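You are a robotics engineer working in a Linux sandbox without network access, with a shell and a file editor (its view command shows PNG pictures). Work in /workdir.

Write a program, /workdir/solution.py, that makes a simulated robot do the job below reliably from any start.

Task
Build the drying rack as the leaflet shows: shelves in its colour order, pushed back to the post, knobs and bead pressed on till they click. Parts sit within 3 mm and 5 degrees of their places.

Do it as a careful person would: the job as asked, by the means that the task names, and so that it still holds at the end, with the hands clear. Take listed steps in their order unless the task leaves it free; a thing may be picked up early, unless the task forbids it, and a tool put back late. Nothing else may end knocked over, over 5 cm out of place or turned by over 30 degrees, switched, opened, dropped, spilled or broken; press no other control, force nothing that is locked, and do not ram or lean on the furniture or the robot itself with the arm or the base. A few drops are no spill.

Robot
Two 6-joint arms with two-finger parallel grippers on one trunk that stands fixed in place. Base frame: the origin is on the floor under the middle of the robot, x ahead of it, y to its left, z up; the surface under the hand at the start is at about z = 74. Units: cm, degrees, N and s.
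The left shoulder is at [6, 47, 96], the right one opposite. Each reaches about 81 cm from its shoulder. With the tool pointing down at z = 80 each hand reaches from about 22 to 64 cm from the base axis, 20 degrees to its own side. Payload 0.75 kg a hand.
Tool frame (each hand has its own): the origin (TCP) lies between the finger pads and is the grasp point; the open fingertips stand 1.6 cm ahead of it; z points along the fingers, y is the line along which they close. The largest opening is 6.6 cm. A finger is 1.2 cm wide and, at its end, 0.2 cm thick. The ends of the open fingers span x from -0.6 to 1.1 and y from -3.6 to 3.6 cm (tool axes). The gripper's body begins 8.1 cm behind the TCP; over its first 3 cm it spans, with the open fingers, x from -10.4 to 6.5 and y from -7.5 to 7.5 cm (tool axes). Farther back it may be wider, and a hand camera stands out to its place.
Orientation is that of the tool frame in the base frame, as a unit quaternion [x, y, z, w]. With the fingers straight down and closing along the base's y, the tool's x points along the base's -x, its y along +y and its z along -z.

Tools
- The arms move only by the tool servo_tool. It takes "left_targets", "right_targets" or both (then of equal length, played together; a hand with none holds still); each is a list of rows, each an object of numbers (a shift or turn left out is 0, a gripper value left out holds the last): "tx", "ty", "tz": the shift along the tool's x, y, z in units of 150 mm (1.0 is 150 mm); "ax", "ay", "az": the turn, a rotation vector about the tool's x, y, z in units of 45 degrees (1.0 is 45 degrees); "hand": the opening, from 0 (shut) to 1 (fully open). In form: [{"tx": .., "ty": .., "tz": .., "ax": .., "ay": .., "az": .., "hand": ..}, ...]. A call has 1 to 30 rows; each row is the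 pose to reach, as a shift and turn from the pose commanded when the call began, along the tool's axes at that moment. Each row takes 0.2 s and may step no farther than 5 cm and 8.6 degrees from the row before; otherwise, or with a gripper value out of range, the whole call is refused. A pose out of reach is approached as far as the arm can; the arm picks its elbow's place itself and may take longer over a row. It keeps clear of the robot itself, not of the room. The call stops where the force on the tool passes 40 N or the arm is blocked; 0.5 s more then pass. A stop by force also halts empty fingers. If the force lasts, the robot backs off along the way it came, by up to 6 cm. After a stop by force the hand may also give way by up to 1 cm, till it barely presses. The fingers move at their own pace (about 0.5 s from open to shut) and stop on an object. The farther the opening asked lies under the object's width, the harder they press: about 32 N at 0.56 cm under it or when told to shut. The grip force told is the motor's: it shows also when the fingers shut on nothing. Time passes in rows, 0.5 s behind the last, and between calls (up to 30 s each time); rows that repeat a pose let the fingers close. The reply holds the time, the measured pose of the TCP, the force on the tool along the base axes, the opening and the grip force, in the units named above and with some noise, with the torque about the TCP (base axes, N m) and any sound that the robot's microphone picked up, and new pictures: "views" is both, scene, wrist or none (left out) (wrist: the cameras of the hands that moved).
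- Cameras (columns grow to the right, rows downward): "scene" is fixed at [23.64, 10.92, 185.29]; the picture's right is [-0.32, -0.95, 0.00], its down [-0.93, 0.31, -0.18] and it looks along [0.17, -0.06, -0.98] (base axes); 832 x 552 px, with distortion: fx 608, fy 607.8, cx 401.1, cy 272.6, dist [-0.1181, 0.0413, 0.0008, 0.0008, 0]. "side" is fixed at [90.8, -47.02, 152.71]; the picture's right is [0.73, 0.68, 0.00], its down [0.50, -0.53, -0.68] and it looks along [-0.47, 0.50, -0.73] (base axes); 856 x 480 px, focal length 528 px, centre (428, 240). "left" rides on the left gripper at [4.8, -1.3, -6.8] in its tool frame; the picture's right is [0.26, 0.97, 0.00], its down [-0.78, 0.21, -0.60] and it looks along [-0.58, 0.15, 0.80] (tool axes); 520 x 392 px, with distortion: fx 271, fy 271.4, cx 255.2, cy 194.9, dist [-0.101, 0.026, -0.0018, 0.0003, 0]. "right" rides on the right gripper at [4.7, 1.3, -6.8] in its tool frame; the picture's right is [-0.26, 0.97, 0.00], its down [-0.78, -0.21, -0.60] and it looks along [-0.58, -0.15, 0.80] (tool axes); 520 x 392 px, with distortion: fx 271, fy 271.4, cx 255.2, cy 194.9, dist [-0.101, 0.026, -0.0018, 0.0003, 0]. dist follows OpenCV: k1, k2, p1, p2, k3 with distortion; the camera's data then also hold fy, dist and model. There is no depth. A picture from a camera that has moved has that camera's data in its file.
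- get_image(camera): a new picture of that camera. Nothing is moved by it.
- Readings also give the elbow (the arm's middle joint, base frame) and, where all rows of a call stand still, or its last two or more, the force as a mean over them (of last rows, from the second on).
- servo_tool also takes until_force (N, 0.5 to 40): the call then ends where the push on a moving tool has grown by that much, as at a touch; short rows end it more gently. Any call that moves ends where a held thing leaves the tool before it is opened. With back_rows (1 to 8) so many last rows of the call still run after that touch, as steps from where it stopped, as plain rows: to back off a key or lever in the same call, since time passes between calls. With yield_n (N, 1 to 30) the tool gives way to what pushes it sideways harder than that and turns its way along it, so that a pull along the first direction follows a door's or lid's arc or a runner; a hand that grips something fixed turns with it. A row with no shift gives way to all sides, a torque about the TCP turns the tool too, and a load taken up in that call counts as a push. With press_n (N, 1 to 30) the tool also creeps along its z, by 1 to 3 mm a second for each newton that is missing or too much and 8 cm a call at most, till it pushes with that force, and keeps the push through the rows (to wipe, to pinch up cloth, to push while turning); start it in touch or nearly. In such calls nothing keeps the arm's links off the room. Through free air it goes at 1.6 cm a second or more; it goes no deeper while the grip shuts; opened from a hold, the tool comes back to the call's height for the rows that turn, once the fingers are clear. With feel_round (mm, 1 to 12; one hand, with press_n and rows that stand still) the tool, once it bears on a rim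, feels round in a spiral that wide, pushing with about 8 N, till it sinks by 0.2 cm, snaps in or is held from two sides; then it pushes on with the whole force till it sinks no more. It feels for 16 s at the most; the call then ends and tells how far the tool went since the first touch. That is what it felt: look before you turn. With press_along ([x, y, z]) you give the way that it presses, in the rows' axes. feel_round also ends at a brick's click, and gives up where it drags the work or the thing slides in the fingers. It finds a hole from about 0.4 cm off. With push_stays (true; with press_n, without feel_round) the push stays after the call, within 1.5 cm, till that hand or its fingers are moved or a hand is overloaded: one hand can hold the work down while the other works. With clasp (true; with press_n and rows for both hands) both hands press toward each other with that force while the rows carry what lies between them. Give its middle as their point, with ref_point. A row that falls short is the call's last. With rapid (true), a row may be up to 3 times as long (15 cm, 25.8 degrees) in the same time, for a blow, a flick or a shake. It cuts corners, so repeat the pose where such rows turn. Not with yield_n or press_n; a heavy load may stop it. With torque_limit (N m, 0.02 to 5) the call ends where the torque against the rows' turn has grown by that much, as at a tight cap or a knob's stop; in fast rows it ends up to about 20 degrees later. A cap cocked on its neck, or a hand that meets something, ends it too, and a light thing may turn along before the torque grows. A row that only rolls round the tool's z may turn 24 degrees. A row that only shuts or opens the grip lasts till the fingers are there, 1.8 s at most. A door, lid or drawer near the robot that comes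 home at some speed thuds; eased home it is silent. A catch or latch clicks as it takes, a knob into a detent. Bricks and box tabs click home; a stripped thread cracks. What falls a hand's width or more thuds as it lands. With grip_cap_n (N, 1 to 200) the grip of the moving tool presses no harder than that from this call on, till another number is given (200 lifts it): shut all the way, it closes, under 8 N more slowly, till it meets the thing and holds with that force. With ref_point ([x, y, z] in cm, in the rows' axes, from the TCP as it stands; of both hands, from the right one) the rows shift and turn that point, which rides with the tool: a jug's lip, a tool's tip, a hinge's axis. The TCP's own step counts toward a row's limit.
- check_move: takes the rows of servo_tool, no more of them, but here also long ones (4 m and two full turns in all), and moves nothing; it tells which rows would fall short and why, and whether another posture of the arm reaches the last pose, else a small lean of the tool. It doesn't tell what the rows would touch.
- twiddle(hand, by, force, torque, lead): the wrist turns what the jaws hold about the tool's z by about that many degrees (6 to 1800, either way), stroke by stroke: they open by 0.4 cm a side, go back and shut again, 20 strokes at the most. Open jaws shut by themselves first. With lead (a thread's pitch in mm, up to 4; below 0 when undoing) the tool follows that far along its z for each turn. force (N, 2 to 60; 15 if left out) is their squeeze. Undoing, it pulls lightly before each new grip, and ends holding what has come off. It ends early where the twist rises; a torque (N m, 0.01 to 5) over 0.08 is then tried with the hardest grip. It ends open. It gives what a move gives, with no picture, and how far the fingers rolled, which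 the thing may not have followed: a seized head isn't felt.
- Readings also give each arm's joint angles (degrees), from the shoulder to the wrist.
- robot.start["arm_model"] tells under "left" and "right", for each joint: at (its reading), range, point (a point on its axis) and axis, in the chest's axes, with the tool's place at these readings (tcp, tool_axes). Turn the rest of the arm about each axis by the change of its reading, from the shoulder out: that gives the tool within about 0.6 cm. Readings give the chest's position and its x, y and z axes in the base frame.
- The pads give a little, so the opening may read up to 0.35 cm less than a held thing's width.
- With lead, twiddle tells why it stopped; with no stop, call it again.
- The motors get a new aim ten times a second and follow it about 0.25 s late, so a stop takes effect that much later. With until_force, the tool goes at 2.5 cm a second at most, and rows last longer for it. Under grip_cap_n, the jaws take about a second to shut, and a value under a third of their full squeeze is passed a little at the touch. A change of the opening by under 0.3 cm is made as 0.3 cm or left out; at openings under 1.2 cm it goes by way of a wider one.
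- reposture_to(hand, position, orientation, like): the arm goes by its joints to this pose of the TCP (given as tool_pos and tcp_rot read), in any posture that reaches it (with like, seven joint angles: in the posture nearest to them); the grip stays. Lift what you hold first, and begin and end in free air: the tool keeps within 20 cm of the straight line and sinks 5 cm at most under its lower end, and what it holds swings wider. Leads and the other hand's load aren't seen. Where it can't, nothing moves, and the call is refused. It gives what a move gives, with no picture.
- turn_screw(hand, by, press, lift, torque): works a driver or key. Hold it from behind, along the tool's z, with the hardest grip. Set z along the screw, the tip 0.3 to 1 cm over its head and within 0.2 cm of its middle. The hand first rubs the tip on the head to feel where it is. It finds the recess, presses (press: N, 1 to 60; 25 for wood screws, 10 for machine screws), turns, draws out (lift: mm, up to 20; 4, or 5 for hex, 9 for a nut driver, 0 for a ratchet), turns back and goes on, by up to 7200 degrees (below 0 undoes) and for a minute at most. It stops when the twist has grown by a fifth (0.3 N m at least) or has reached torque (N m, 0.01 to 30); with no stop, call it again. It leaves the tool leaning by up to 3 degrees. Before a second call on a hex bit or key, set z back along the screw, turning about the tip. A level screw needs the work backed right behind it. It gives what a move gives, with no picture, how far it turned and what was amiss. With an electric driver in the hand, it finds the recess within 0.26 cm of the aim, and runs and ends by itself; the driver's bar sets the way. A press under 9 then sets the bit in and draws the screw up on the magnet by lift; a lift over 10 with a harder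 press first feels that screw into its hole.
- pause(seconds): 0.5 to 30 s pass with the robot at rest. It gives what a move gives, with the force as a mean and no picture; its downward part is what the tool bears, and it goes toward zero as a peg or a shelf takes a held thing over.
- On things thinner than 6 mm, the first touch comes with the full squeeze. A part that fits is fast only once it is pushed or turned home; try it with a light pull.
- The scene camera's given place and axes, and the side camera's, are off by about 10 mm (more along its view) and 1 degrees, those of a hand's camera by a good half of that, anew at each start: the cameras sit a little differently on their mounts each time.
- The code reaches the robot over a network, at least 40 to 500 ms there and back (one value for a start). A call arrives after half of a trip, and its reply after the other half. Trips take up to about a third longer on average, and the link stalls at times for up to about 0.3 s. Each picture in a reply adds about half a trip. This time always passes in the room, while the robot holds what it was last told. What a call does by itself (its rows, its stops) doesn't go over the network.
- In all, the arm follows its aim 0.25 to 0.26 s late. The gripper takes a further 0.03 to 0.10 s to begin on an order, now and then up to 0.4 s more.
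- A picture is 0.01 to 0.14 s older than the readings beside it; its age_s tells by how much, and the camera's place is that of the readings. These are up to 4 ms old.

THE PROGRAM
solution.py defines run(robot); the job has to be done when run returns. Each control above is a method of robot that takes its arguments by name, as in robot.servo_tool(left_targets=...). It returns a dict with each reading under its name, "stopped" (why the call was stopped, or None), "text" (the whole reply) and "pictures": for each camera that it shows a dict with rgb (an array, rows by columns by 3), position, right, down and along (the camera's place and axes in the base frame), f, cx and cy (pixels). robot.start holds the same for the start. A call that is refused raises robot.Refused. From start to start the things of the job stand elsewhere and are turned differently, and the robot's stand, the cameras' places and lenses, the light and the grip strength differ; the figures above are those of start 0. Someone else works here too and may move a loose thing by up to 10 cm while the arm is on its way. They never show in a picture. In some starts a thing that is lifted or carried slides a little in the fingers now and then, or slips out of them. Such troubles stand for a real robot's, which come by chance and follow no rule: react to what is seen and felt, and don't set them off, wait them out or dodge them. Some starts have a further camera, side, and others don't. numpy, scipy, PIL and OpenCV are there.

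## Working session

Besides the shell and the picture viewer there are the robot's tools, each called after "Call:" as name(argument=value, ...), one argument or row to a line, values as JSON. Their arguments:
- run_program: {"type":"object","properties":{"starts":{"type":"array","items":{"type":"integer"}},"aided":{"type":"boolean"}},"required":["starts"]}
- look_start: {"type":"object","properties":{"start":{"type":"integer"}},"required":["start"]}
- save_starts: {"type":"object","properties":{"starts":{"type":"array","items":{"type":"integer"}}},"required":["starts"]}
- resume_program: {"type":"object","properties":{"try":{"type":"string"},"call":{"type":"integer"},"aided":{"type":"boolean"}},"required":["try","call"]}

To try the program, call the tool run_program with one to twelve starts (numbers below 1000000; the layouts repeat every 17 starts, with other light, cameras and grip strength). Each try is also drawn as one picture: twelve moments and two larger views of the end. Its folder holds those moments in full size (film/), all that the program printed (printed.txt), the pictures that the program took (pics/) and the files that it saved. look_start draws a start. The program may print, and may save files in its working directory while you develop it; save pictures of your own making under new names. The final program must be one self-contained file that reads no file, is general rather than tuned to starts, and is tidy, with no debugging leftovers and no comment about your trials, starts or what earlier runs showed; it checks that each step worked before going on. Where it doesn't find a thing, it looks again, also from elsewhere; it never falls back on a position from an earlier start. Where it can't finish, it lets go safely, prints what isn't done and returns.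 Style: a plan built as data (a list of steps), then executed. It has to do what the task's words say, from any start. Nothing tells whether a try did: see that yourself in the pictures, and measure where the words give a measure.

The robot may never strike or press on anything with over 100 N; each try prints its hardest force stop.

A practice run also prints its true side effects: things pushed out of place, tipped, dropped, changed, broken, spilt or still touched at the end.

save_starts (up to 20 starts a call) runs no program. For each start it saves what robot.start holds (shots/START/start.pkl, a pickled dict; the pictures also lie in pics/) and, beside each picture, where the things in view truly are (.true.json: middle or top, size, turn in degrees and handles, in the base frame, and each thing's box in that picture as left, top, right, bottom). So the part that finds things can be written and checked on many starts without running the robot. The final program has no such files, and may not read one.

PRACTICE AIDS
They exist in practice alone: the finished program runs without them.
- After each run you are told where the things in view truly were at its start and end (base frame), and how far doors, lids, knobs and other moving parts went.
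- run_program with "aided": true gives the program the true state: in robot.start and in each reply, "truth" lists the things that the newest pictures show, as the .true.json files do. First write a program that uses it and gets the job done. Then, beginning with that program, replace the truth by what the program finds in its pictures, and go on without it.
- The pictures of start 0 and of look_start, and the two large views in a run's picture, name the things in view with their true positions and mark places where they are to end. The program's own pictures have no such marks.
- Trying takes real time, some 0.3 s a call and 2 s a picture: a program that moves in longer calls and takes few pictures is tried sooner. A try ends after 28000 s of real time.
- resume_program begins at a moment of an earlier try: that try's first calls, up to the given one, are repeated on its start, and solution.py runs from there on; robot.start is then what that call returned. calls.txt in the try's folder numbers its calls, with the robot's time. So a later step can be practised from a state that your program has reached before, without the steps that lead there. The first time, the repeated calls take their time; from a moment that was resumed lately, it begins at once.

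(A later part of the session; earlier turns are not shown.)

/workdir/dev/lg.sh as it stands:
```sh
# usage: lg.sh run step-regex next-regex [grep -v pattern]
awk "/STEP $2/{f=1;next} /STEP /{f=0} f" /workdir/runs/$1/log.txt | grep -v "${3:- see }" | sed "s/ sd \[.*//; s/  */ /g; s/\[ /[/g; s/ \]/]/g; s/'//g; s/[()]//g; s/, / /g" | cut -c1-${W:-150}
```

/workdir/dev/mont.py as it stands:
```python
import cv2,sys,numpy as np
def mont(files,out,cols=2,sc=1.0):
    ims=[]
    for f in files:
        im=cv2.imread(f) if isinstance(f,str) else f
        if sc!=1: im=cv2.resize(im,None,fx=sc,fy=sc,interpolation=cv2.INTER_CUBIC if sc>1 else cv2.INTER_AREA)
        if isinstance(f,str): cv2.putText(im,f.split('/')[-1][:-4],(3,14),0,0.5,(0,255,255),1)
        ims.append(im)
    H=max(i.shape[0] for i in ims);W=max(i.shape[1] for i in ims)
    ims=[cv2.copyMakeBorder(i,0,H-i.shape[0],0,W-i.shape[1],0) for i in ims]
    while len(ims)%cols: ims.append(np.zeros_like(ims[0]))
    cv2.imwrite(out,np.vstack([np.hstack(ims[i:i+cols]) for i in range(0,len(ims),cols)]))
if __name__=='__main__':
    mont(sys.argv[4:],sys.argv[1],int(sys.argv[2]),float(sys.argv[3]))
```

```bash
cd /workdir && sed -n 1,430p src/m_rack.py
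```

```text
# ---------------------------------------------------------- building the rack

SWAY = 0.6
SAG = 0.08
SHY = 0.09
STROKE = 1.1 * np.array([1, 1, 0.75, 0.55, 0.35, 0.16, 0])
PECK_RADII = (0.1, 0.17, 0.27, 0.12, 0.38)
WIGGLE = np.r_[np.linspace(0.08, 0.26, 14), 0.13, 0]
BASE_FRONT = (0, -BASE[1], -0.9)
PANELS = ("left panel", "right panel")
PANEL_FRONT = (0, -6.3, 0)
RAIL_FRONT = (0, -4.85, 0)
PIVOTED = spread((0.03, 0.005, 0.03), (0.1, 2, 0.1))
LOOSE = {"yoke": spread((0.7, 0.05, 0.5), (0.7, 1.5, 0.7)), "rod": spread((1.2, 0.1, 0.2), (0.7, 3, 0.7)),
         "shelf": spread((0.08, 1.0, 0.12), (1.5, 0.7, 0.7)) + hinged(RAIL_FRONT, (6, 0, 0))}
NUDGED = {"base": spread((0.03, 0.03, 0.005), (0.03, 0.03, 0.15)), "yoke": spread((0.2, 0.02, 0.02), 0.1),
          "rod": spread((0.1, 0.04, 0.03), 0.2),
          "shelf": spread((0.03, 0.1, 0.02), (0.3, 0.1, 0.3)) + hinged(RAIL_FRONT, (0.7, 0, 0))}


@dataclass
class Gate:
    """An opening that a part's nose has to find, so far short of the seat, and where it is checked on its way on.

    The opening is made of the edges within reach of a point of the parent.
    A firm rim bears pressing; another may give way so far at a touch.
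    """
    short: float
    stops: tuple
    middle: tuple
    reach: tuple
    firm: bool = False
    give: float = 0.0


@dataclass
class Seat:
    """Where a part belongs: its pose on its parent, and the way along which its nose goes in.

    The other hand's camera looks at the sights, along the sight way. If the part ends short,
    it is pushed at its tail. What slides is held up, with its nose down.
    """
    parent: str
    pose: np.ndarray
    way: np.ndarray
    nose: tuple
    tail: tuple
    gates: list
    sights: list
    sight_way: tuple
    standoff: float = 3.0
    slides: bool = False

    def before(self, short):
        """The part's pose on its parent so far short of the seat."""
        T = moved(self.pose, -self.way * short)
        if self.slides and short > 0:
            nose = shift(*self.nose)
            T = moved(T, EZ * min(0.55, short * 0.5)) @ nose @ turn(EX, -min(6.0, short) * DEG) @ inv(nose)
        return T

    def shorts(self):
        first = self.gates[0].short
        return [0, first / 3, first / 1.5, first, first + self.standoff]


def panel_seat(side):
    x = side * SLOT_X
    return Seat("base", shift(x, SLOT_Y, 0), -EZ, (0, 0, -TENON), (0, 0, EAR_TOP),
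                [Gate(TENON, (TENON - 0.5, -0.1), (x, SLOT_Y, 0), (0.8, 3.4, 0.1), True)],
                [(x, -3.8, 0), (x, 2.2, 0), (x, -6.3, 3), (x, 4.7, 3), (x, -6.3, 9), (0, -7.6, 0)], (side * 0.7, 0.7, -0.6))


def shelf_seat(level):
    z = RAILS[level]
    return Seat("base", shift(0, POST_Y - POST[0] - SHELF_HALF, z), EY, (0, SHELF_HALF, 0), (0, TONGUE_END, 0.2),
                [Gate(11.4, (10.2, 7.5, 4, 1, 0.04), (0, -6.3, z + 1), (7, 1.5, 3))],
                [(x, y, z + 1.6) for y in (-6.6, -10) for x in (-5, 5)], (0, 0.6, -0.8), 1.6, True)


def knob_seat(colour):
    peg = PEG_TOP - SHELF_HIGH
    return Seat(colour + " shelf", shift(0, PEG_Y, SHELF_HIGH + KNOB[1]), -EZ, (0, 0, -KNOB[1]), (0, -0.25, KNOB[1]),
                [Gate(peg, (peg - 0.45,), (0, PEG_Y, 1), (2, 2, 2), give=0.35)],
                [(0, PEG_Y, PEG_TOP + 0.1), (-1.7, PEG_Y, 1), (1.7, PEG_Y, 1), (-4, -SHELF_HALF, 1), (4, -SHELF_HALF, 1)],
                (0, 0.5, -0.4), 2.2)


ROD_HIGH = EAR_HOLE - PANEL_TOP - PLATE
EARS = np.array([(x, y, EAR_TOP) for y in (-1.7, 1.7) for x in (-SLOT_X, SLOT_X)])
SEATS = {
    "left panel": panel_seat(-1),
    "right panel": panel_seat(1),
    "post": Seat("base", shift(0, POST_Y, -POST_DEPTH), -EZ, (0, 0, 0), (0, 0, POST[1]),
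                 [Gate(POST_DEPTH, (POST_DEPTH - 0.45, 0.1), (0, POST_Y, 0), (1, 1, 0.1), True)],
                 [(0, POST_Y, 0), (0, POST_Y, 3), (0, POST_Y, 7)], (0, 0.7, -0.7)),
    "yoke": Seat("base", shift(0, SLOT_Y, PANEL_TOP + PLATE), -EZ, (0, 0, -PLATE), (0, 0, PLATE),
                 [Gate(EAR_TOP - PANEL_TOP, (4.3, 3.2, 0), (0, SLOT_Y, EAR_TOP), (8, 2, 3.5))],
                 [*EARS + [0, SLOT_Y, -1.5], *[(x, -3.4, EAR_TOP + 1.2) for x in (-8, 0, 8)]], (0.3, 1, -0.35)),
    "rod": Seat("yoke", frame((-SLOT_X - PLATE, 0, ROD_HIGH), EX, EZ), EX, (0, 0, ROD_LENGTH), (0, 0, -ROD_HEAD),
                [Gate(ROD_LENGTH, (14.1, 13.0, 8.5, 4.2), (-SLOT_X, 0, ROD_HIGH), (1, 2, 2)),
                 Gate(ROD_LENGTH - 2 * SLOT_X, (1.9, 0.7), (SLOT_X, 0, ROD_HIGH), (1, 2, 2))],
                [*[(x, -0.5, ROD_HIGH) for x in (-8.6, -10, -13, 0, 4)], *EARS - EZ * PANEL_TOP, (-8, -2.6, 0), (8, -2.6, 0)],
                (0.3, 0.9, -0.3), 2.5),
    "bead": Seat("rod", shift(z=ROD_LENGTH - ROD_TIP + BEAD[1]), -EZ, (0, 0, -BEAD[1]), (0, 0, BEAD[1]),
                 [Gate(ROD_TIP, (ROD_TIP - 0.7,), (0, 0, ROD_LENGTH), (0.6, 0.6, 1.6))],
                 [(0, 0, ROD_LENGTH + z) for z in (0.3, 1.5, -3)], (0.1, 0.9, -0.3), 2.5),
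}
BETWEEN_HANDS = Boxes.of((-5, 5, -12, 12, EAR_TOP + 2, 45))


class Builder(Seeker):
    """The steps of the leaflet."""

    def __init__(self, robot):
        super().__init__(robot)
        self.seats, self.colours, self.clicked, self.heavy = dict(SEATS), (), set(), set()
        self.sites, self.engaged, self.misses = None, None, {name: [] for name in KINDS}

    def take_order(self):
        """Give each shelf the seat that the leaflet shows it in."""
        self.colours = self.read_leaflet()
        for level, colour in enumerate(self.colours):
            self.seats[colour + " shelf"], self.seats[colour + " knob"] = shelf_seat(level), knob_seat(colour)

    # The base

    def base_boxes(self, places):
        return KINDS["base"].boxes.at([self.base_at(p) for p in places])

    def base_room(self, places, without=()):
        """How clear the base is of everything else on the table at each (x, y, yaw)."""
        others = [self.boxes(n) for n in self.things() if n not in ("base", *without) and not self.belief.holder(n)]
        return self.base_boxes(places).room(Boxes.join(others))

    def in_the_way(self, *places):
        """The shelves and knobs that lie where the base is to go."""
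        boxes = self.base_boxes(places)
        return [name for name in self.things() if name in COLOURED and boxes.room(self.boxes(name)).min() < 0.7]

    @staticmethod
    def base_at(place):
        return flat(place[0], place[1], TABLE + BASE[2], place[2])

    def in_rack(self, name, short=0.0):
        """The pose that a part is to have on the base."""
        return np.eye(4) if name == "base" else self.in_rack(self.seats[name].parent) @ self.seats[name].before(short)

    def effort(self, place, names, limit):
        """How hard it is to fit some parts to a base at this place, reckoned up to a limit."""
        total, base, order, away = 0.0, self.base_at(place), list(self.seats), self.in_the_way(place)
        for name in names:
            if total >= limit:
                break
            done = ["base"] + order[:order.index(name)]
            rack = [KINDS[other].boxes.at(base @ self.in_rack(other)) for other in done]
            path = [base @ self.in_rack(name, d) for d in self.seats[name].shorts()[::2]]
            putting = taking = self.options(name, path, more=rack, without=done + away)
            if putting and name not in away:
                taking = self.options(name, lifted(self.belief.pose(name)), more=rack, without=done + away)
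            ways = [taking[key][0] + putting[key][0] for key in taking if key in putting]
            if taking and name not in SOCKETS:
                ways.append(AWKWARD + sum(min(cost for cost, _ in found.values()) for found in (taking, putting)))
            total += min(ways, default=AWKWARD * (4 if putting else 8)) * (2 if name == "post" else 1)
        return total

    def push_effort(self, place):
        """How hard it is to push the base back from a place."""
        base = self.base_at(place)
        tools = moved(pokes(base[:3, 1], OPEN)[0], apply(base, BASE_FRONT))
        lines = np.stack([moved(tools, -3.0 * base[:3, 1]), tools], 1)
        uprights = [KINDS[name].boxes.at(base @ self.in_rack(name)) for name in SOCKETS]
        spaces = [self.space(hand, OPEN, without=["base", *SOCKETS, *COLOURED], more=uprights, alone=True) for hand in SIDE]
        return 0.5 + 0.3 * min(self.rate(space, lines).min() for space in spaces)

    def best_sites(self, heavy):
        """Where the base best stands, with its front toward the robot: while it takes its uprights, and from then on.

        Of the things that may lie in its way, those in heavy cannot be moved.
        """
        light = set(COLOURED) - heavy
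        places = np.array([(x, y, FACING + a * DEG) for x in np.arange(42, 55, 1.5) for y in np.arange(-18, 18.1, 1.5)
                           for a in range(-24, 25, 8)])
        places = places[self.base_room(places, light) > 1.0]
        if not len(places):
            raise Trouble("there is no room for the base")
        x, y, yaw = places.T
        costs = ((x - 44) / 5) ** 2 + ((y - 1) / 8) ** 2 + ((yaw - FACING) / (20 * DEG)) ** 2
        least, best = np.inf, None
        for cost, last in sorted(zip(costs, places), key=lambda item: item[0])[:150]:
            cost += self.effort(last, ["yoke", "rod"] + [colour + " shelf" for colour in self.colours], least - cost)
            for nearer in (0, 4, 7, 10):
                first = last - nearer * heading(last[2] + np.pi / 2)
                if cost < least and self.base_room([first], light)[0] > 1.0:
                    total = cost + 2.5 * len(self.in_the_way(*self.lane(first, last)))
                    total += self.push_effort(first) + 3 * max(1.8 - self.base_room([last], light)[0], 0) if nearer else 0
                    total += self.effort(first, list(SOCKETS)[::-1], least - total)
                    if total < least:
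                        least, best = total, (first, last)
        trace("note", "site cost %.1f nearer %.0f %s" % (least, norm(best[0] - best[1]), self.in_the_way(*self.lane(*best))))
        return best

    @staticmethod
    def lane(first, last):
        """Places of the base that cover its way from one site to the other, and the fingers that push it."""
        return [first, last] + ([first + 3 * unit(first - last)] if norm(first - last) else [])

    def clear_sites(self):
        """Choose where the base is to stand, and move what lies there."""
        for hold in list(self.holds.values()):
            self.put_aside(hold)
        self.sites = self.best_sites(self.heavy)
        self.reserved = self.base_boxes(self.lane(*self.sites)).columns(1.0)
        for name in self.in_the_way(*self.lane(*self.sites)):
            self.heavy.add(name)
            self.locate(name)
            self.move_away(name)

    def base_path(self, site):
        """Poses along which the base can slide and turn to the site."""
        T = self.belief.pose("base")
        start = np.r_[T[:2, 3], site[2] + wrap(yaw_of(T) - site[2])]
        middle = np.mean([self.belief.pose(hand + " board")[1, 3] for hand in SIDE])
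        nodes = [start, site] + [np.array([x, middle + dy, yaw]) for x in np.arange(39, 55, 3.0)
                                 for dy in (-1.5, 0, 1.5) for yaw in (start[2], site[2])]
        least = min(0.7, self.base_room([start])[0] - 0.1)

        def length(a, b):
            return norm((a - b) * [1, 1, 9]) + 0.5 + max(0, a[0] + b[0] - 88) * abs(a[2] - b[2])

        def between(a, b):
            count = int(norm((a - b) * [1, 1, 14]) / 1.2) + 1
            return [a + (b - a) * (k + 1) / count for k in range(count)]

        for need in (max(least, 0.7), least, least - 0.5):
            path = shortest_path([[length(a, b) for a in nodes] for b in nodes],
                                 lambda i, j: self.base_room(between(nodes[i], nodes[j])).min() >= need)
            if path:
                return [self.base_at(p) for i, j in zip(path, path[1:]) for p in between(nodes[i], nodes[j])]
        raise Trouble("there is no room to turn the base")

    def square_base(self, within=0.9):
        """Slide the base, by one of its slots, to its first site."""
        if self.sites is None or self.base_room(self.sites).min() < 0:
            self.clear_sites()
        site = self.sites[0]
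        trace("note", "site %s" % site)
        for _ in range(7):
            now = self.belief.pose("base")
            cm, angle = gap(now, self.base_at(site))
            if cm < within and angle < 4.4 * DEG * within:
                return
            path, best, within = self.base_path(site), None, 0.9
            for hand in self.free_hands(now[:3, 3]):
                space = self.space(hand, 3.0, without=["base"], alone=True)
                for grip in KINDS["base"].grips:
                    tools = np.array([now] + path) @ grip.tool
                    postures, good = line_postures(hand, np.stack([backed(tools, HOVER), tools], 1).reshape(-1, 4, 4))
                    good = np.logical_and.accumulate(good & (space.room(postures) > 0))
                    count = good.sum() // 2 - 1
                    if count > 0:
                        worth = 10 * count / len(path) - grip.cost - 0.3 * strain(postures[good]).max()
                        if best is None or worth > best[0]:
                            best = worth, count, Hold("base", hand, grip, np.eye(4), np.eye(4))
            if best is None:
                raise Trouble("no hand can move the base")
            _, count, hold = best
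            trace("note", "drag %s %d/%d cost %.2f" % (hold.hand, count, len(path), hold.grip.cost))
            self.drag(hold, path[:count])
        raise Trouble("the base did not come to its site")

    def drag(self, hold, path):
        """Slide the base along a path. It may twist in the fingers, which are set square to it again to let go."""
        hand = hold.hand
        self.make_way(hand, [T @ hold.grip.tool for T in path[::4] + path[-1:]])
        self.take(hold)
        poses = [moved(T @ inv(self.belief.local["base"]), EZ * 0.1) for T in path]
        self.arms.run(hand, self.arms.readings(hand, poses), free=False)
        self.arms.line(hand, poses[-1], free=False)
        self.belief.loosen("base", self.eyes.in_fingers("base", spread(0.3, 6)))
        self.belief.attach("base", None)
        self.belief.assume(None, "base", path[-1], FLAT)
        self.eyes.look(hand, "base")
        self.arms.line(hand, self.belief.pose("base") @ hold.grip.tool, 0.4, free=False)
        self.let_go(hold)
        self.belief.loosen("base", spread((0.3, 0.3, 0.1), (1, 1, 3)))
        self.belief.assume(None, "base", path[-1], FLAT)
        self.arms.grip(hand, OPEN)
        if not self.eyes.look(hand, "base"):
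            raise Missing("base")

    def push_base(self):
        """Push the base back to its last site, where there is room before it for the shelves. Open fingers keep it square."""
        site = self.base_at(self.sites[1])
        way = site[:3, 1]
        for _ in range(4):
            if way @ (site - self.belief.pose("base"))[:3, 3] < 0.9:
                self.reserved = Boxes.of()
                return
            rack = Boxes.join([self.boxes(name, "base") for name in self.things() if self.belief.rides(name, "base")])
            lane = rack.at([blend(self.belief.pose("base"), site, share) for share in (0.35, 0.7, 1.0)])
            for hand in SIDE:
                if self.arm(hand).room(lane).min() < 2.5:
                    self.rest(hand)
            hand, tip = self.touch("base", BASE_FRONT, way)
            tool = self.arms.tool(hand)
            self.arms.creep(hand, moved(tool, apply(site, BASE_FRONT) - apply(tool, tip)), tip, 0.25, 0.3)
            self.belief.local["base"] = moved(site, (apply(self.arms.tool(hand), tip) - apply(site, BASE_FRONT)) * [1, 1, 0])
            self.belief.loosen("base", spread((0.5, 0.3, 0.02), (0.1, 0.1, 2.5)))
            self.draw_back(hand, way)
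            if not self.eyes.look(hand, "base"):
                raise Missing("base")
        raise Trouble("the base did not come to its site")

    # Parts that go into a seat

    def seated(self, name, short=0.0):
        """The part's pose in the room when it is so far short of its seat."""
        seat = self.seats[name]
        return self.belief.pose(seat.parent) @ seat.before(short)

    def way(self, name):
        seat = self.seats[name]
        return self.belief.pose(seat.parent)[:3, :3] @ seat.way

    def focus(self, hold, gate):
        """Have the eyes mind the part's nose, and the mouth that it has to find."""
        name, seat = hold.name, self.seats[hold.name]
        back = inv(self.in_rack(seat.parent))
        rack = {other: back @ self.in_rack(other) for other in self.things() if self.belief.rides(other, "base")}
        self.eyes.mind("mouth", seat.parent, rack, gate.middle, gate.reach, (0.1, 0.1, 0.05))
        self.eyes.mind("nose", name, {name: np.eye(4)}, apply(inv(hold.put), seat.nose), 3.5, 0.015)

    def nose(self, hold):
        """The part's nose in the tool's frame."""
        return apply(self.belief.pose("nose", hold.hand) @ inv(hold.put), self.seats[hold.name].nose)

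    def tool_for(self, hold, short, aside=(0, 0)):
        """The tool's pose when the part is so far short of its seat, with its nose a little beside its way.

        A part that already runs through one opening is swung about it. It also swings in the
        fingers then, which the tool follows only a little way.
        """
        seat, way = self.seats[hold.name], self.way(hold.name)
        T, step = self.belief.pose("mouth") @ seat.before(short), self.across(hold.name) @ aside
        depth = seat.gates[0].short - short
        tool = inv(self.belief.pose("nose", hold.hand))
        if len(seat.gates) == 1 or depth <= 4:
            return moved(T, step) @ hold.put @ tool
        pivot, swung = apply(T, seat.nose) - way * depth, hold.swing(inv(tool))
        tool = tool @ about_pads(swung - np.clip(swung, -8 * DEG, 8 * DEG))
        return pose(pivot, rot(np.cross(way, step) / depth)) @ pose(-pivot) @ T @ hold.put @ tool

    def across(self, name):
        """Two directions across a part's way in; the second is upward if the way is level."""
        return frame((0, 0, 0), self.way(name), (0.1, 0.1, 1))[:3, :2]

    def is_level(self, name):
        return abs(self.way(name)[2]) < 0.5

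    def sway(self, name):
        """How far the rack's top has given way to a part, beyond the play of its joints."""
        parent = self.seats[name].parent
        given = self.belief.pose(parent) - self.belief.pose("base") @ self.in_rack(parent)
        return max(0.0, self.way(name) @ given[:3, 3] - SWAY)

    def short(self, hold):
        """How far the part's nose is short of its seat."""
        seat = self.seats[hold.name]
        home = apply(self.belief.pose("mouth") @ seat.pose, seat.nose)
        return float(self.way(hold.name) @ (home - apply(self.arms.tool(hold.hand), self.nose(hold))))

    def beside(self, hold, aside=(0, 0)):
        """The step across its way that would take the part's nose to where it is wanted."""
        return self.arms.miss(hold.hand, self.tool_for(hold, self.short(hold), aside), self.nose(hold))

    def fetch(self, name, hands=tuple(SIDE), more=()):
        """Take a part such that it can go into its seat; where one hold will not do, set it down in between."""
        def path():
            return [self.seated(name, d) for d in self.seats[name].shorts()]

        for hold in list(self.holds.values()):
            if hold.name == name and self.suit(hold, path(), more):
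                return hold
            self.put_aside(hold)
        self.locate(name)
        for _ in range(6):
            hold, spot = self.choose(name, path(), hands, more)
            stuck = self.placed(name)
            self.take(hold)
            (self.draw_out if stuck else self.lift)(hold)
            if spot is None:
                return hold
            self.set_down(hold, spot)
        raise Trouble("the %s cannot be taken as it has to be" % name)

    def draw_out(self, hold):
        """Draw a held part out of its seat along its own line, as it is."""
        name, seat, T = hold.name, self.seats[hold.name], self.belief.pose(hold.name)
        axis = T[:3, :3] @ (seat.way @ seat.pose[:3, :3])
        homes = self.seated(name), self.belief.pose("base") @ self.in_rack(name)
        out = seat.shorts()[-1] - min(self.way(name) @ (home - T)[:3, 3] for home in homes)
        goal = moved(self.arms.tool(hold.hand), -axis * np.sign(axis @ self.way(name)) * max(out, 0))
        self.arms.line(hold.hand, goal, 0.7, free=False)

    def bring(self, hold):
        """Carry the part before its seat, and tell which cameras look on."""
        name, hand, seat = hold.name, hold.hand, self.seats[hold.name]
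        self.focus(hold, seat.gates[0])
        poses, cameras = [self.tool_for(hold, d) for d in seat.shorts()], [hand]
        parent, opening = self.belief.pose(seat.parent), self.arms.opening[hand]
        sweep = self.sweep(hand, poses + [backed(poses[0], HOVER), moved(poses[-1], EZ * 5)], opening + SPARE)
        loads = KINDS[name].boxes.at([T @ self.belief.local[name] for T in poses])
        way = self.belief.pose("base")[:3, :3] @ seat.sight_way
        if self.watch(OTHER[hand], apply(parent, seat.sights), 19, way, [sweep, loads],
                      [self.sweep(hand, poses[3:4], opening)], self.misses[name][-2:]):
            cameras.append(OTHER[hand])
        else:
            self.make_way(hand, poses)
        if seat.slides:
            above = moved(poses[-1], EZ * max(0.0, PLATFORM + 3 - self.seated(name)[2, 3]))
            self.travel(hand, moved(above, -self.way(name) * 1.5))
            self.sight(hold, [hand])
            self.arms.line(hand, moved(self.tool_for(hold, seat.shorts()[-1]), EZ * 1.5), 1.5)
        else:
            self.travel(hand, poses[-1])
        self.engaged = hold
        self.sight(hold, cameras, "base", details=["mouth"])
        return cameras
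```

```bash
cd /workdir && sed -n 430,845p src/m_rack.py
```

```text
    def marks(self, name, *more):
        """The things that show where a part's seat is; they may have been nudged."""
        marks = list(dict.fromkeys([*more, self.seats[name].parent]))
        for mark in marks:
            self.belief.loosen(mark, NUDGED[mark.split()[-1]])
        if name == "bead":
            self.belief.assume("yoke", "rod", self.seats["rod"].before(0.1), spread((0.2, 50, 50), 50))
        return marks

    def sight(self, hold, cameras, *more, details=()):
        """See how the part lies to its seat."""
        name = hold.name
        marks = self.marks(name, *more)
        details = [*details, *["nose"] * bool(KINDS[name].shape.radius > 7 and name != "yoke" and "shelf" not in name)]
        self.belief.loosen(name, self.eyes.in_fingers(name, spread((0.015, 0.005, 0.015), (0.1, 0.3, 0.1))))
        looks = [self.eyes.verdicts(camera, *marks, name, *details) for camera in cameras]
        trace("nose", self, hold)
        if not any(look[name] for look in looks):
            raise Trouble("the %s cannot be seen in the fingers" % name)
        gone = [mark for mark in marks if {look[mark] for look in looks} - {None} == {False}]
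        if more and marks[-1] in gone:
            raise Missing(gone[0])

    def along(self, hold, shorts, aside=(0, 0), free=False):
        """Take the part through points of its way in."""
        poses, way = [moved(self.tool_for(hold, d, aside), hold.trim) for d in shorts], self.way(hold.name)
        point = self.nose(hold) if self.is_level(hold.name) else None
        path = self.arms.readings(hold.hand, poses, point, None if self.seats[hold.name].slides else way)
        self.arms.run(hold.hand, path, free=free)

    def wiggle(self, hold, gate, aside, turned):
        """Move the nose about where it is held up, pressing lightly, and on a firm rim harder toward the end."""
        name, hand = hold.name, hold.hand
        way, nose, middle = self.way(name), self.nose(hold), self.tool_for(hold, self.short(hold), aside)
        radii = np.insert(WIGGLE, -2, [0.24] * 10 * gate.firm)
        crosswise = name == "rod" and self.short(hold) < gate.short - 0.5
        circles = np.array([radius * heading((2.4 if crosswise else 0.95) * k + turned)[:2] for k, radius in enumerate(radii)])
        path = self.arms.readings(hand, moved(middle, circles @ self.across(name).T), nose, way)
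        newtons = np.maximum(1.6, np.linspace(-2, 4.5, len(path)) * gate.firm)
        self.arms.run(hand, path + np.outer(newtons, self.arms.strained(hand, path[0], nose, way)), free=False)
        self.belief.loosen(name, self.eyes.in_fingers(name, spread((0.03, 0.005, 0.03), (0.1, 0.8, 0.1))))

    def aim(self, hold, gate, aside, cameras):
        """Draw the nose back and bring it to the brink of an opening, until it is seen to stand before it."""
        brink = gate.short + (0.6 if self.is_level(hold.name) else 1.0)
        for _ in range(3):
            self.along(hold, np.r_[np.arange(self.short(hold), brink + STROKE[0], 0.7)[1:], brink + STROKE], aside, free=True)
            self.sight(hold, cameras)
            if norm(self.beside(hold, aside)) < 0.25 and self.short(hold) > gate.short + 0.1:
                break

    def advance(self, hold, gate, short, aside, cameras):
        """Take the part on along its way in; False if something holds it up."""
        for attempt, over in enumerate((0, 0.15, 0.4, 0.7)):
            before = self.short(hold)
            aim = short - over * (before < gate.short - 0.35)
            self.along(hold, np.linspace(before, aim, 6 if before - short < 1.5 else 9)[1:], aside, hold.name == "rod" and not attempt)
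            for _ in range(0 if gate.firm else 2 if gate.give else 1):
                lag = self.short(hold) - gate.short + gate.give
                if lag > 0.12:
                    aim -= min(lag, 0.6) + 0.1
                    self.along(hold, np.linspace(self.short(hold), aim, 5)[1:], aside)
            trace("nose", self, hold)
            if self.short(hold) > short + 0.25 and gate.firm:
                self.belief.loosen(hold.name, self.eyes.in_fingers(hold.name, PIVOTED))
            self.sight(hold, cameras)
            if self.short(hold) < short + 0.25:
                return True
            on_rim = abs(self.short(hold) - gate.short) < 0.2
            if on_rim and gate.firm and not attempt:
                hold.trim = np.clip(hold.trim + 0.4 * self.beside(hold, aside), -0.25, 0.25)
            if attempt or on_rim or self.sway(hold.name) > 0.4:
                self.wiggle(hold, gate, aside, 2.4 * attempt)
                trace("note", "wiggled")
                self.sight(hold, cameras)
                if self.short(hold) < short + 0.25:
                    return True
                if self.short(hold) > gate.short - (0.35 if attempt else 0.1) or self.sway(hold.name) > 0.6:
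                    return False
        return self.short(hold) < short + 0.6

    def feel_rim(self, hold, gate, camera):
        """A nose that is held up by a rim tells how high the rim is, which a camera cannot tell from how far it is."""
        belief, seat = self.belief, self.seats[hold.name]
        error = self.short(hold) - gate.short
        if 0.12 < error < 0.45:
            sight = unit(belief.pose(camera + " camera", seat.parent)[:3, 3] - gate.middle)
            belief.loosen("mouth", np.pad(np.outer(sight, sight) + 0.3 * np.outer(seat.way, seat.way), (0, 3)) * error ** 2)
            row = seat.way @ lever(belief.pose(hold.hand, "mouth")[:3, :3] @ self.nose(hold)
                                   + (belief.pose(hold.hand, "mouth") - belief.pose("nose", "mouth"))[:3, 3])[:3]
            belief.learn("mouth", "nose", np.outer(row, row) / 0.06 ** 2, row * error / 0.06 ** 2)
            trace("note", "rim %.2f -> %.2f" % (error, self.short(hold) - gate.short))

    def swing_back(self, hold, cameras):
        """While a part that has swung in the fingers stands on its nose, turn the tool back to how it took the part."""
        name, hand, belief = hold.name, hold.hand, self.belief
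        swung = hold.swing(belief.local[name])
        trace("note", "swung %.1f" % (swung / DEG))
        if abs(swung) > 4 * DEG:
            path = self.arms.readings(hand, [self.arms.tool(hand) @ about_pads(a) for a in np.linspace(0, swung, 10)])
            self.arms.run(hand, path + self.arms.strained(hand, path[0], self.nose(hold), 4 * self.way(name)), free=False)
            belief.local[name] = about_pads(-swung) @ belief.local[name]
            belief.loosen(name, self.eyes.in_fingers(name, PIVOTED * 4))
            self.sight(hold, cameras)
            trace("note", "swung back %.1f" % (hold.swing(belief.local[name]) / DEG))

    def insert(self, hold, cameras):
        """Take the part in by sight; where its nose meets a rim, it is drawn back and tried a little aside."""
        for number, gate in enumerate(self.seats[hold.name].gates):
            if number:
                self.focus(hold, gate)
                self.sight(hold, cameras, details=["mouth"])
            misses = self.misses[hold.name]
            for aside in pecks(PECK_RADII[len(misses) % len(PECK_RADII)]) + (0, SAG * self.is_level(hold.name)):
                trace("note", "peck %s %.1f %s mouth %s" % (hold.name, gate.short, aside, self.belief.local["mouth"][:3, 3]))
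                self.aim(hold, gate, aside, cameras)
                if self.sway(hold.name) > 0.7:
                    raise Missing("base", "has been pushed away")
                inside = (all(self.advance(hold, gate, short, aside, cameras) for short in gate.stops)
                          or self.short(hold) < min(gate.stops[-1] + 1.0, gate.short - 0.6))
                if inside and (not is_small(hold.name) or norm(self.beside(hold)) < 0.35):
                    break
                if gate.firm:
                    self.feel_rim(hold, gate, cameras[-1])
                    self.swing_back(hold, cameras)
                    if self.space(hold.hand, hold.grip.width, alone=True).room([self.arms.posture(hold.hand)])[0] < -0.2:
                        raise Trouble("the %s has turned in the fingers" % hold.name)
            else:
                misses.append(self.belief.pose(cameras[-1] + " camera")[:3, 3])
                raise Trouble("the %s does not go in" % hold.name)
        if self.sway(hold.name) > 0.2:
            self.along(hold, self.short(hold) + np.linspace(0, min(self.sway(hold.name) + 0.2, 1.0), 6)[1:])
            self.sight(hold, cameras)

    def leave(self, hold, cameras, pressed=False):
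        """Let go of a part in its seat, and see how it sits. Under a pressed part the seat has given way, and comes back."""
        name, seat, belief, self.engaged = hold.name, self.seats[hold.name], self.belief, None
        belief.local[name] = belief.pose(seat.parent, hold.hand) @ seat.before(0.15) if pressed else belief.local[name] @ inv(hold.put)
        self.eyes.slack[name] = LOOSE.get(name.split()[-1], spread(0.05 + 0.7 * np.abs(seat.way), 1.5))
        self.let_go(hold, seat.parent)
        belief.loosen(name, spread(0.15, 0.5))
        belief.assume(seat.parent, name, seat.pose, self.eyes.slack[name] + spread(5 * np.abs(seat.way), 0))
        self.inspect(name, cameras)

    def inspect(self, name, cameras, enough=all):
        """See how a part sits in its seat. Of a small one it is the click that tells."""
        seat = self.seats[name]
        marks = self.marks(name)
        self.belief.loosen(name, spread(0.03 + 0.3 * np.abs(seat.way), 0.5))
        seen = [name in self.eyes.look(camera, *marks, name) for camera in cameras]
        trace("seat", name, offset(seat.pose, self.belief.local[name]))
        if not enough(seen) and not is_small(name):
            raise Missing(name)

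    def guesses(self, camera, view, name):
        """A part that was left in its seat may also be anywhere along its way in."""
        found = super().guesses(camera, view, name)
        if self.placed(name) and not is_small(name):
            way, droop = self.way(name), np.cross(EZ, self.way(name)) * 6 * DEG
            for short in np.arange(0, self.seats[name].gates[0].short, 1.0):
                found += [(0.5, nudge(self.seated(name), np.r_[-way * short, droop * k]))
                          for k in ((-1, 0, 1) if self.is_level(name) else (0,))]
        return found

    def find(self, name):
        """Look for a thing. A part that is still on its way in stays with its parent, as does a small one that lies nowhere else."""
        if not self.placed(name):
            return super().find(name)
        seat = self.seats[name]
        try:
            super().find(name)
        except Trouble:
            if not is_small(name):
                raise
            self.belief.put(name, seat.before(0.3), spread(0.2, 3), seat.parent)
        d = offset(self.seated(name), self.belief.pose(name))
        beside = norm(d[:3] if is_small(name) else np.cross(self.way(name), d[:3]))
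        if (beside < 2 or seat.slides and norm(d[:2]) < 4) and norm(d[3:]) < 15 * DEG:
            self.belief.attach(name, seat.parent)
            if not self.stuck(name):
                self.belief.loosen(name, spread(beside, 0))
                self.belief.assume(seat.parent, name, seat.pose, spread(0.1 + 50 * np.abs(seat.way), 1.5))

    def lack(self, name):
        """How far a part that has been let go is short of its seat."""
        seat = self.seats[name]
        return float(seat.way @ (seat.pose - self.belief.local[name])[:3, 3])

    def push_home(self, name, within=0.25):
        """Push a part on with the fingertips until it is no more than a little short of its seat."""
        seat = self.seats[name]
        for extra in (0, 0.2, 0.5, 0.9):
            if self.lack(name) < within:
                return
            for hold in list(self.holds.values()):
                self.put_aside(hold)
            depth = self.lack(name) - SHY * seat.slides
            hand, _ = self.touch(name, seat.tail, self.way(name), depth=depth + extra)
            self.draw_back(hand, self.way(name))
            self.belief.local[name] = moved(self.belief.local[name], seat.way * depth)
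            self.inspect(name, [hand])
        if self.lack(name) > 0.28:
            raise Trouble("the %s does not go home" % name)

    def placed(self, name):
        return name in self.seats and self.belief.parent.get(name) == self.seats[name].parent

    def stuck(self, name):
        """Whether a part that has been let go is too far out to be pushed home."""
        gates = self.seats[name].gates
        return self.lack(name) > (gates[0].short - 0.4 if len(gates) == 1 else gates[-1].short - 1.2)

    def fit(self, name):
        """Take a part and put it into its seat."""
        if not any(map(self.placed, self.seats)):
            self.square_base(2.5)
        if not self.placed(name) or self.stuck(name):
            hold = self.fetch(name)
            cameras = self.bring(hold)
            self.insert(hold, cameras)
            self.leave(hold, cameras)
        self.push_home(name)
        if not self.is_level(name):
            self.join(name)

    def join(self, name):
        """A part that cannot shift in its seat is seen as one with its parent from now on."""
        seat = self.seats[name]
        self.eyes.joined.setdefault(seat.parent, {})[name] = seat.pose
        self.belief.loosen(name, spread(0.1, 0.5))
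        self.belief.assume(seat.parent, name, seat.pose, spread(0.02, 0.1))

    # Parts that click on

    def press(self, name, points, most, course=None):
        """Press a part on harder and harder until there is a click.

        Of the points that ride with the tools, the first presses and goes along the course; a second one holds against it.
        """
        arms, way, first = self.arms, self.way(name), next(iter(points))
        course = way if course is None else course
        goals = {hand: arms.tool(hand) for hand in points}
        trims = {hand: np.zeros(6) for hand in points}
        aims = {hand: self.belief.joints[hand] for hand in points}
        start, clicks, sunk = goals[first], arms.clicks, 0.0
        for newtons in np.arange(2, most + 1, 2):
            paths = {}
            goals[first] = moved(start, course * sunk / (course @ way))
            for hand, point in points.items():
                trims[hand] += 0.6 * offset(arms.tool(hand), goals[hand])
                aim = arms.readings(hand, [nudge(goals[hand], trims[hand])], point)[0]
                aim = aim + arms.strained(hand, aim, point, way * newtons * (1 if hand == first else -1))
                paths[hand], aims[hand] = list(np.linspace(aims[hand], aim, 4)[1:]), aim
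            reply = arms.play(paths, free=False)
            sunk = -way @ arms.miss(first, start, points[first])
            trace("press", self, sunk, newtons, goals)
            if arms.clicks > clicks or sunk > (2.6 if len(points) == 1 else 1.4) or any(
                    norm(reply[hand + "_contact_force"]) > 35 for hand in points):
                break
        arms.play({hand: list(np.linspace(aims[hand], self.belief.joints[hand], 7)[1:]) for hand in points}, free=False)

    def clicks_home(self, name, action):
        """Do something to a part that is not yet fast, and note whether it has clicked."""
        clicks = self.arms.clicks
        try:
            if name not in self.clicked:
                action()
        finally:
            if self.arms.clicks > clicks:
                self.clicked.add(name)

    def fit_bead(self):
        """Press the bead onto the rod, whose head the left hand holds against it."""
        apart, way = [BETWEEN_HANDS.at(self.belief.pose("base"))], self.way("bead")

        def back_rod():
            depth = self.lack("rod") - 0.05
            points = dict([self.touch("rod", self.seats["rod"].tail, -way, ["left"], apart, depth)])
            self.belief.local["rod"] = moved(self.belief.local["rod"], self.seats["rod"].way * max(depth, 0))
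            return points

        def put_on():
            hold = self.fetch("bead", ["right"], apart)
            self.aim(hold, self.seats["bead"].gates[0], (0, 0), self.bring(hold))
            backing = back_rod()
            self.insert(hold, ["right"])
            self.press("bead", {"right": self.nose(hold), **backing}, 4)
            self.leave(hold, ["right"])
            self.draw_back("left", -way)

        def press_end():
            backing = back_rod()
            _, tip = self.touch("bead", self.seats["bead"].tail, way, ["right"], apart)
            self.press("bead", {"right": tip, **backing}, 30)
            self.draw_back("right", way)
            self.draw_back("left", -way)

        self.fit("rod")
        self.eyes.slack["rod"] = spread((0.25, 0.1, 0.2), (0.7, 3, 0.7))
        for action in (press_end,) if self.placed("bead") else (put_on, press_end):
            self.clicks_home("bead", action)
            self.inspect("rod", ["left"])
        if "bead" not in self.clicked:
            raise Missing("bead", "has not clicked")
        self.join("bead")
        self.push_home("rod", 0.15)
        self.join("yoke")

    def fit_shelf(self, level):
        self.fit(self.colours[level] + " shelf")

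    def fit_knob(self, level):
        """Press a knob onto its shelf, which tips forward under it and is pushed back to the post afterwards."""
        name, shelf = self.colours[level] + " knob", self.colours[level] + " shelf"

        def put_on():
            hold = self.fetch(name)
            cameras = self.bring(hold)
            self.insert(hold, cameras)
            self.press(name, {hold.hand: self.nose(hold)}, 14)
            self.leave(hold, cameras, True)
            self.inspect(shelf, cameras)

        def press_top():
            way = self.way(name)
            hand, tip = self.touch(name, self.seats[name].tail, way)
            self.press(name, {hand: tip}, 30, way - 0.45 * self.way(shelf))
            self.draw_back(hand, way)
            self.inspect(shelf, [hand])

        self.fit(shelf)
        if not self.placed(name):
            self.clicks_home(name, put_on)
        self.clicks_home(name, press_top)
        self.push_home(shelf)
        if name not in self.clicked:
            raise Missing(name, "has not clicked")
        self.join(name)

    # The finished rack

    def pull_back(self, name):
        """Draw a shelf that has gone too far and tips the post back to its seat; False if the fingers cannot get at it."""
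        options, arms, way = self.options(name, [self.belief.pose(name)]), self.arms, self.way(name)
        if not options:
            return False
        hand, number = min(options, key=lambda key: options[key][0])
        hold = Hold(name, hand, KINDS[name].grips[number], np.eye(4), np.eye(4))
        try:
            self.pinch(hold)
        except Missing:
            return False
        back = self.lack(name) - SHY
        arms.creep(hand, moved(arms.tool(hand), way * back), FINGERTIP, 0.1, SHY)
        self.belief.local[name] = moved(self.belief.local[name], self.seats[name].way * back)
        arms.line(hand, arms.tool(hand), free=False)
        self.withdraw(hold)
        arms.grip(hand, OPEN)
        return True

    def set_right(self, name, within, more):
        """Push or draw a part to its seat; True if it was there. The lower a shelf is, the more it tips the post by going too far."""
        seat, lack = self.seats[name], self.lack(name)
        if seat.slides and -lack > within * min((seat.pose[2, 3] + POST_DEPTH) / 10, 1) + more and self.pull_back(name):
            return False
        self.push_home(name, within + more)
        return abs(lack) < within + more

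    def face_rack(self):
        """Bring a camera to either side of the rack. Tell which look on, and how far the rack's top leans forward."""
        belief, base, cameras = self.belief, self.belief.pose("base"), []
        belief.loosen("base", spread((0.3, 0.3, 0.01), (0.03, 0.03, 1)))
        for detail, names, cm in (("foot", ["base"], 0.002), ("top", [*PANELS, "yoke"], 0.03)):
            self.eyes.mind(detail, "base", {name: self.in_rack(name) for name in names}, (0, 0, 0), np.inf, cm)
        belief.loosen("top", hinged(PANEL_FRONT, (1.2, 0.8, 0.3)))
        for hand, side in SIDE.items():
            sights = [(-side * x, y, z) for x, y, z in ((1.7, -11, 2), (1.7, -11, 12), (7.5, -1, 18), (5, -6, 6))]
            if self.watch(hand, apply(base, sights), 22, base[:3, :3] @ (side, 0.7, -0.5)) and self.eyes.look(hand, "foot", "top"):
                cameras.append(hand)
        if not cameras:
            raise Missing("base")
        trace("note", "lean %.2f" % -apply(belief.local["top"], EZ * EAR_HOLE)[1])
        return cameras, -apply(belief.local["top"], EZ * EAR_HOLE)[1]

    def straighten(self):
        """Press the rack's top down again, by the yoke, where a knob's pressing has levered it up."""
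        seat, way = self.seats["yoke"], self.way("yoke")
        self.belief.put("yoke", self.belief.local["top"] @ seat.pose, spread(0.1, 1), "base")
        try:
            hand, tip = self.touch("yoke", (0, -1.7, PLATE), way)
            self.press("yoke", {hand: tip}, 10)
            self.draw_back(hand, way)
        finally:
            self.belief.put("yoke", seat.pose, spread(0.05, 0.2), "base")

    def check(self, level):
        """Look the rack over, and set right what has shifted. Shelves that were found right before are given more leeway."""
        *older, newest = [colour + " shelf" for colour in self.colours[:level + 1]]
        names = *older, newest, "rod"
        for name in (*older, newest):
            self.fit(name)
        for within in (0.17, 0.19, 0.21, 0.22, 0.23):
            cameras, lean = self.face_rack()
            if lean > 0.24:
                self.straighten()
                continue
            for name in names:
                self.inspect(name, cameras, any)
            if all([self.set_right(name, within, 0.04 * (name in older)) for name in names]):
                return
        raise Trouble("parts do not stay in their places")
```

```bash
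cd /workdir && W=170 bash dev/lg.sh 055_start147 "green knob" XXX | sed -n 1,60p | cut -c1-190; ls runs/055_start147/ov | awk -F_ '$1>=556 && $1<=590' | tr '\n' ' '
```

```text
 548 731.1 see right right board sup 0.68 n 287 far 17 sur 6 [0.02 0.08 0.18 0.29 0.48 0.02]
 548 731.1 note fits [0.89 0.84 0.86 0.85 0.87 0.85 0.85 0.74 0.76 0.77 0.72 0.68 0.61 0.67 0.68 0.67 0.66 0.62 0.66]
 548 731.1 hole green knob 1.10 slant 0.89
 548 731.1 see right green knob sup 0.86 n 66 far 16 sur 2 [0.07 -0.1 0.15 0.04 -0.01 0.37]
 548 731.1 note lie 0 lead 0.16 slant 0.89
 548 731.1 note choice green knob right cost 0.3 grip 4 stops 2
 551 739.3 see right green knob sup 0.93 n 76 far 13 sur 2 [-0.03 -0.01 0.24 0.21 0.94 0.06]
 554 743.7 miss take [-0.04 -0.01 -0.02]
 555 744.7 note grip green knob 1.97 for 2.10 force 33.4
 557 746.5 see right green knob sup 0.85 n 58 far 9 sur 0 [-0.02 -0.03 0.05 0.22 -0.3 -0.1]
 559 747.8 see right green knob sup 0.84 n 57 far 9 sur 0 [-0. -0.01 0.04 -0.09 -0.28 -0.07]
 563 766.4 see right base sup 0.59 n 459 far 12 sur 0 [-0. 0.03 -0.04 -0.07 -0.03 -0.09]
 563 766.4 see right green shelf sup 0.59 n 706 far 13 sur 1 [-0.03 0.01 0.01 0.2 -0.07 -0.27]
 563 766.4 see right green knob sup 0.92 n 57 far 9 sur 1 [-0.01 -0.02 0.05 0.04 -0.27 -0.08]
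 563 766.4 see right mouth sup 0.92 n 35 far 13 sur 4 [0.04 0.06 -0.13 -0.79 0.14 0.14]
 564 766.4 see left base sup 0.62 n 254 far 33 sur 2 [-0.12 -0.05 0. 0.12 -0.42 -0.14]
 564 766.4 see left green shelf sup 0.67 n 294 far 33 sur 0 [-0.02 -0.01 -0.01 0.18 -0.16 -0.03]
 564 766.4 see left green knob sup 0.55 n 24 far 27 sur 11 [0.28 -0.03 0.07 0.04 -0.07 0.01]
 564 766.4 see left mouth sup 0.73 n 65 far 28 sur 3 [-0.02 0.03 -0.02 0.02 -0.14 -0.05]
 564 766.4 nose 2.69 [0.18 0.08 -0.] [0.53 -0.5 -0.26] [0.9 3.2 3.6] lean 0.04
 564 766.4 note peck green knob 1.0 [0. 0.] mouth [0.01 0.02 0.01]
 566 769.9 see right green shelf sup 0.59 n 681 far 12 sur 1 [-0.01 -0.02 0.03 0.52 0.06 -0.07]
 566 769.9 see right green knob sup 0.92 n 57 far 9 sur 0 [0. 0.01 -0.11 0.23 -0.27 -0.12]
 567 769.9 see left green shelf sup 0.70 n 230 far 32 sur 0 [-0. -0.01 -0. 0.25 0.24 0.06]
 567 769.9 see left green knob sup 0.84 n 13 far 27 sur 58 [-0.29 0.03 -0. 0. 0.06 0.04]
 567 769.9 nose 1.77 [-0.02 0.06 0.] [0.07 -0.01 -0.19] [1.3 3.2 3.3] lean 0.02
 568 772.3 nose 0.68 [0.07 0.13 0.] [0.1 -0.38 -0.1] [1.3 2.3 2.6] lean 0.02
 569 772.3 see right green shelf sup 0.63 n 633 far 11 sur 0 [-0.02 -0.04 0.05 0.06 0.06 -0.12]
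 569 772.3 see right green knob sup 0.89 n 57 far 9 sur 0 [0. 0.01 -0.1 0.23 -0.25 -0.11]
 570 772.3 see left green shelf sup 0.67 n 178 far 32 sur 0 [0. -0.01 -0.02 0.26 0.06 -0.03]
 570 772.3 see left green knob sup 0.26 n 14 far 28 sur 21 [-0.25 0.01 0. 0.01 0.04 0.01]
 570 772.3 nose 0.68 [0.06 0.13 0.] [0.23 -0.26 -0.18] [1.3 2.3 2.6] lean 0.03
 571 774.2 press 2 sunk 0.62 right [-0.14 -0.4  -0.61 -1.21 0.5  -0.23] [-1.9 -5.0 1.7]
 572 775.7 press 4 sunk 0.69 right [-0.08 -0.04 -0.07 -0.29 0.25 0.04] [-3.5 -3.4 10.1]
 573 777.1 press 6 sunk 0.74 right [0.05 0.08 -0.05 0.11 -0.16 -0.03] [-2.2 -2.6 16.6]
 574 778.6 press 8 sunk 0.75 right [0.05 0.06 -0.01 0.08 -0.18 0.21] [-1.9 0.4 14.9]
 575 780.0 press 10 sunk 0.78 right [0.03 0.04 -0.03 0.1  -0.18 0.1] [-0.6 2.3 16.4]
 576 781.5 press 12 sunk 0.84 right [-0.03 0.04 -0.06 0.1  -0.05 -0.03] [-2.5 -3.5 19.2]
 577 782.9 press 14 sunk 0.87 right [-0.08 0.05 -0.03 0.1  -0.05 -0.03] [0.4 4.7 21.9]
 581 788.0 see right green shelf sup 0.63 n 559 far 14 sur 14 [-0. 0.02 0.1 -0.13 -0.66 1.33]
 581 788.0 see right green knob sup 0.24 n 82 far 12 sur 11 [-0.18 0.24 -0.46 -0.33 0.33 0.19]
 582 788.0 see left green shelf sup 0.59 n 301 far 34 sur 2 [0. -0.03 0.02 0.43 -0.25 0.11]
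 582 788.0 see left green knob sup 0.13 n 23 far 28 sur 22 [0.39 -0.4 0.07 -0.29 -0.16 0.15]
 582 788.0 seat green knob [0. -0. 0.15 0.04 -0.03 0.14]
 583 788.0 see right base sup 0.48 n 431 far 15 sur 1 [-0.01 -0.07 0.03 0.16 0.2 0.07]
 583 788.0 see right green shelf sup 0.63 n 558 far 14 sur 1 [0.04 -0.02 0.05 0.01 -0.32 0.23]
 584 788.0 see left base sup 0.63 n 260 far 33 sur 1 [-0.03 -0. 0.08 -0.04 -0.09 0.07]
 584 788.0 see left green shelf sup 0.60 n 304 far 34 sur 1 [-0.01 -0.02 0.02 0.35 -0.06 -0.]
 584 788.0 seat green shelf [-0.04 -0.33 -0.06 -0.02 0.34 -0.76]
 586 790.7 see right green knob sup 0.25 n 74 far 13 sur 17 [-0.3 0.09 -0.44 -0.15 0.37 0.26]
 586 790.7 TROUBLE the green knob is not where it was
 591 800.9 see scene base sup 0.58 n 425 far 104 sur 0 [-0.01 -0.02 0.02 -0.07 -0.02 0.04]
 591 800.9 see scene left board sup 0.91 n 312 far 115 sur 2 [-0.02 0.11 -0.07 0.1 0.09 0.2]
 591 800.9 see scene right board sup 0.87 n 291 far 119 sur 2 [-0.08 0.04 -0. 0.02 0.1 -0.08]
 591 800.9 see scene yellow shelf sup 0.88 n 479 far 116 sur 1 [-0.01 0.04 0.02 0.07 -0.1 0.04]
 591 800.9 see scene red shelf sup 0.84 n 460 far 117 sur 1 [0.01 0.01 0.02 0.08 0.07 0.]
 593 803.0 spot scene green knob [0.16 0.09 0.08] [45.6 -53.8 74.9] 
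 595 807.3 note fits [0.39 0.33 0.33 0.44 0.41 0.35 0.34 0.37 0.3 0.32 0.39 0.4 0.38 0.33 0.34 0.33 0.32 0.27 0.39]
 597 811.6 spot side green knob [0.53 0.16 0.15] [32.4 -0.2 74.9] 
 599 815.9 see right right board sup 0.63 n 227 far 17 sur 3 [0.14 -0.06 -0.03 0.28 0.21 -0.23]
557_right.jpg 559_right.jpg 563_right.jpg 564_left.jpg 566_right.jpg 567_left.jpg 569_right.jpg 570_left.jpg 581_right.jpg 582_left.jpg 583_right.jpg 584_left.jpg 586_right.jpg 
```

```bash
cd /workdir && R=runs/055_start147/ov; python dev/mont.py v/m.jpg 3 0.62 $R/563_right.jpg $R/566_right.jpg $R/569_right.jpg $R/570_left.jpg $R/581_right.jpg $R/582_left.jpg; python -c "
from PIL import Image; print(Image.open('v/m.jpg').size)"; sed -n 566,582p runs/055_start147/calls.txt | cut -c1-250
```

```text
(1935, 972)
566 770.0 s get_image
567 770.3 s get_image
568 772.3 s servo_tool
569 772.4 s get_image
570 772.7 s get_image
571 774.2 s servo_tool
572 775.7 s servo_tool
573 777.1 s servo_tool
574 778.6 s servo_tool
575 780.0 s servo_tool
576 781.5 s servo_tool
577 782.9 s servo_tool
578 785.1 s servo_tool
579 786.2 s servo_tool
580 788.0 s servo_tool
581 788.1 s get_image
582 788.4 s get_image
```

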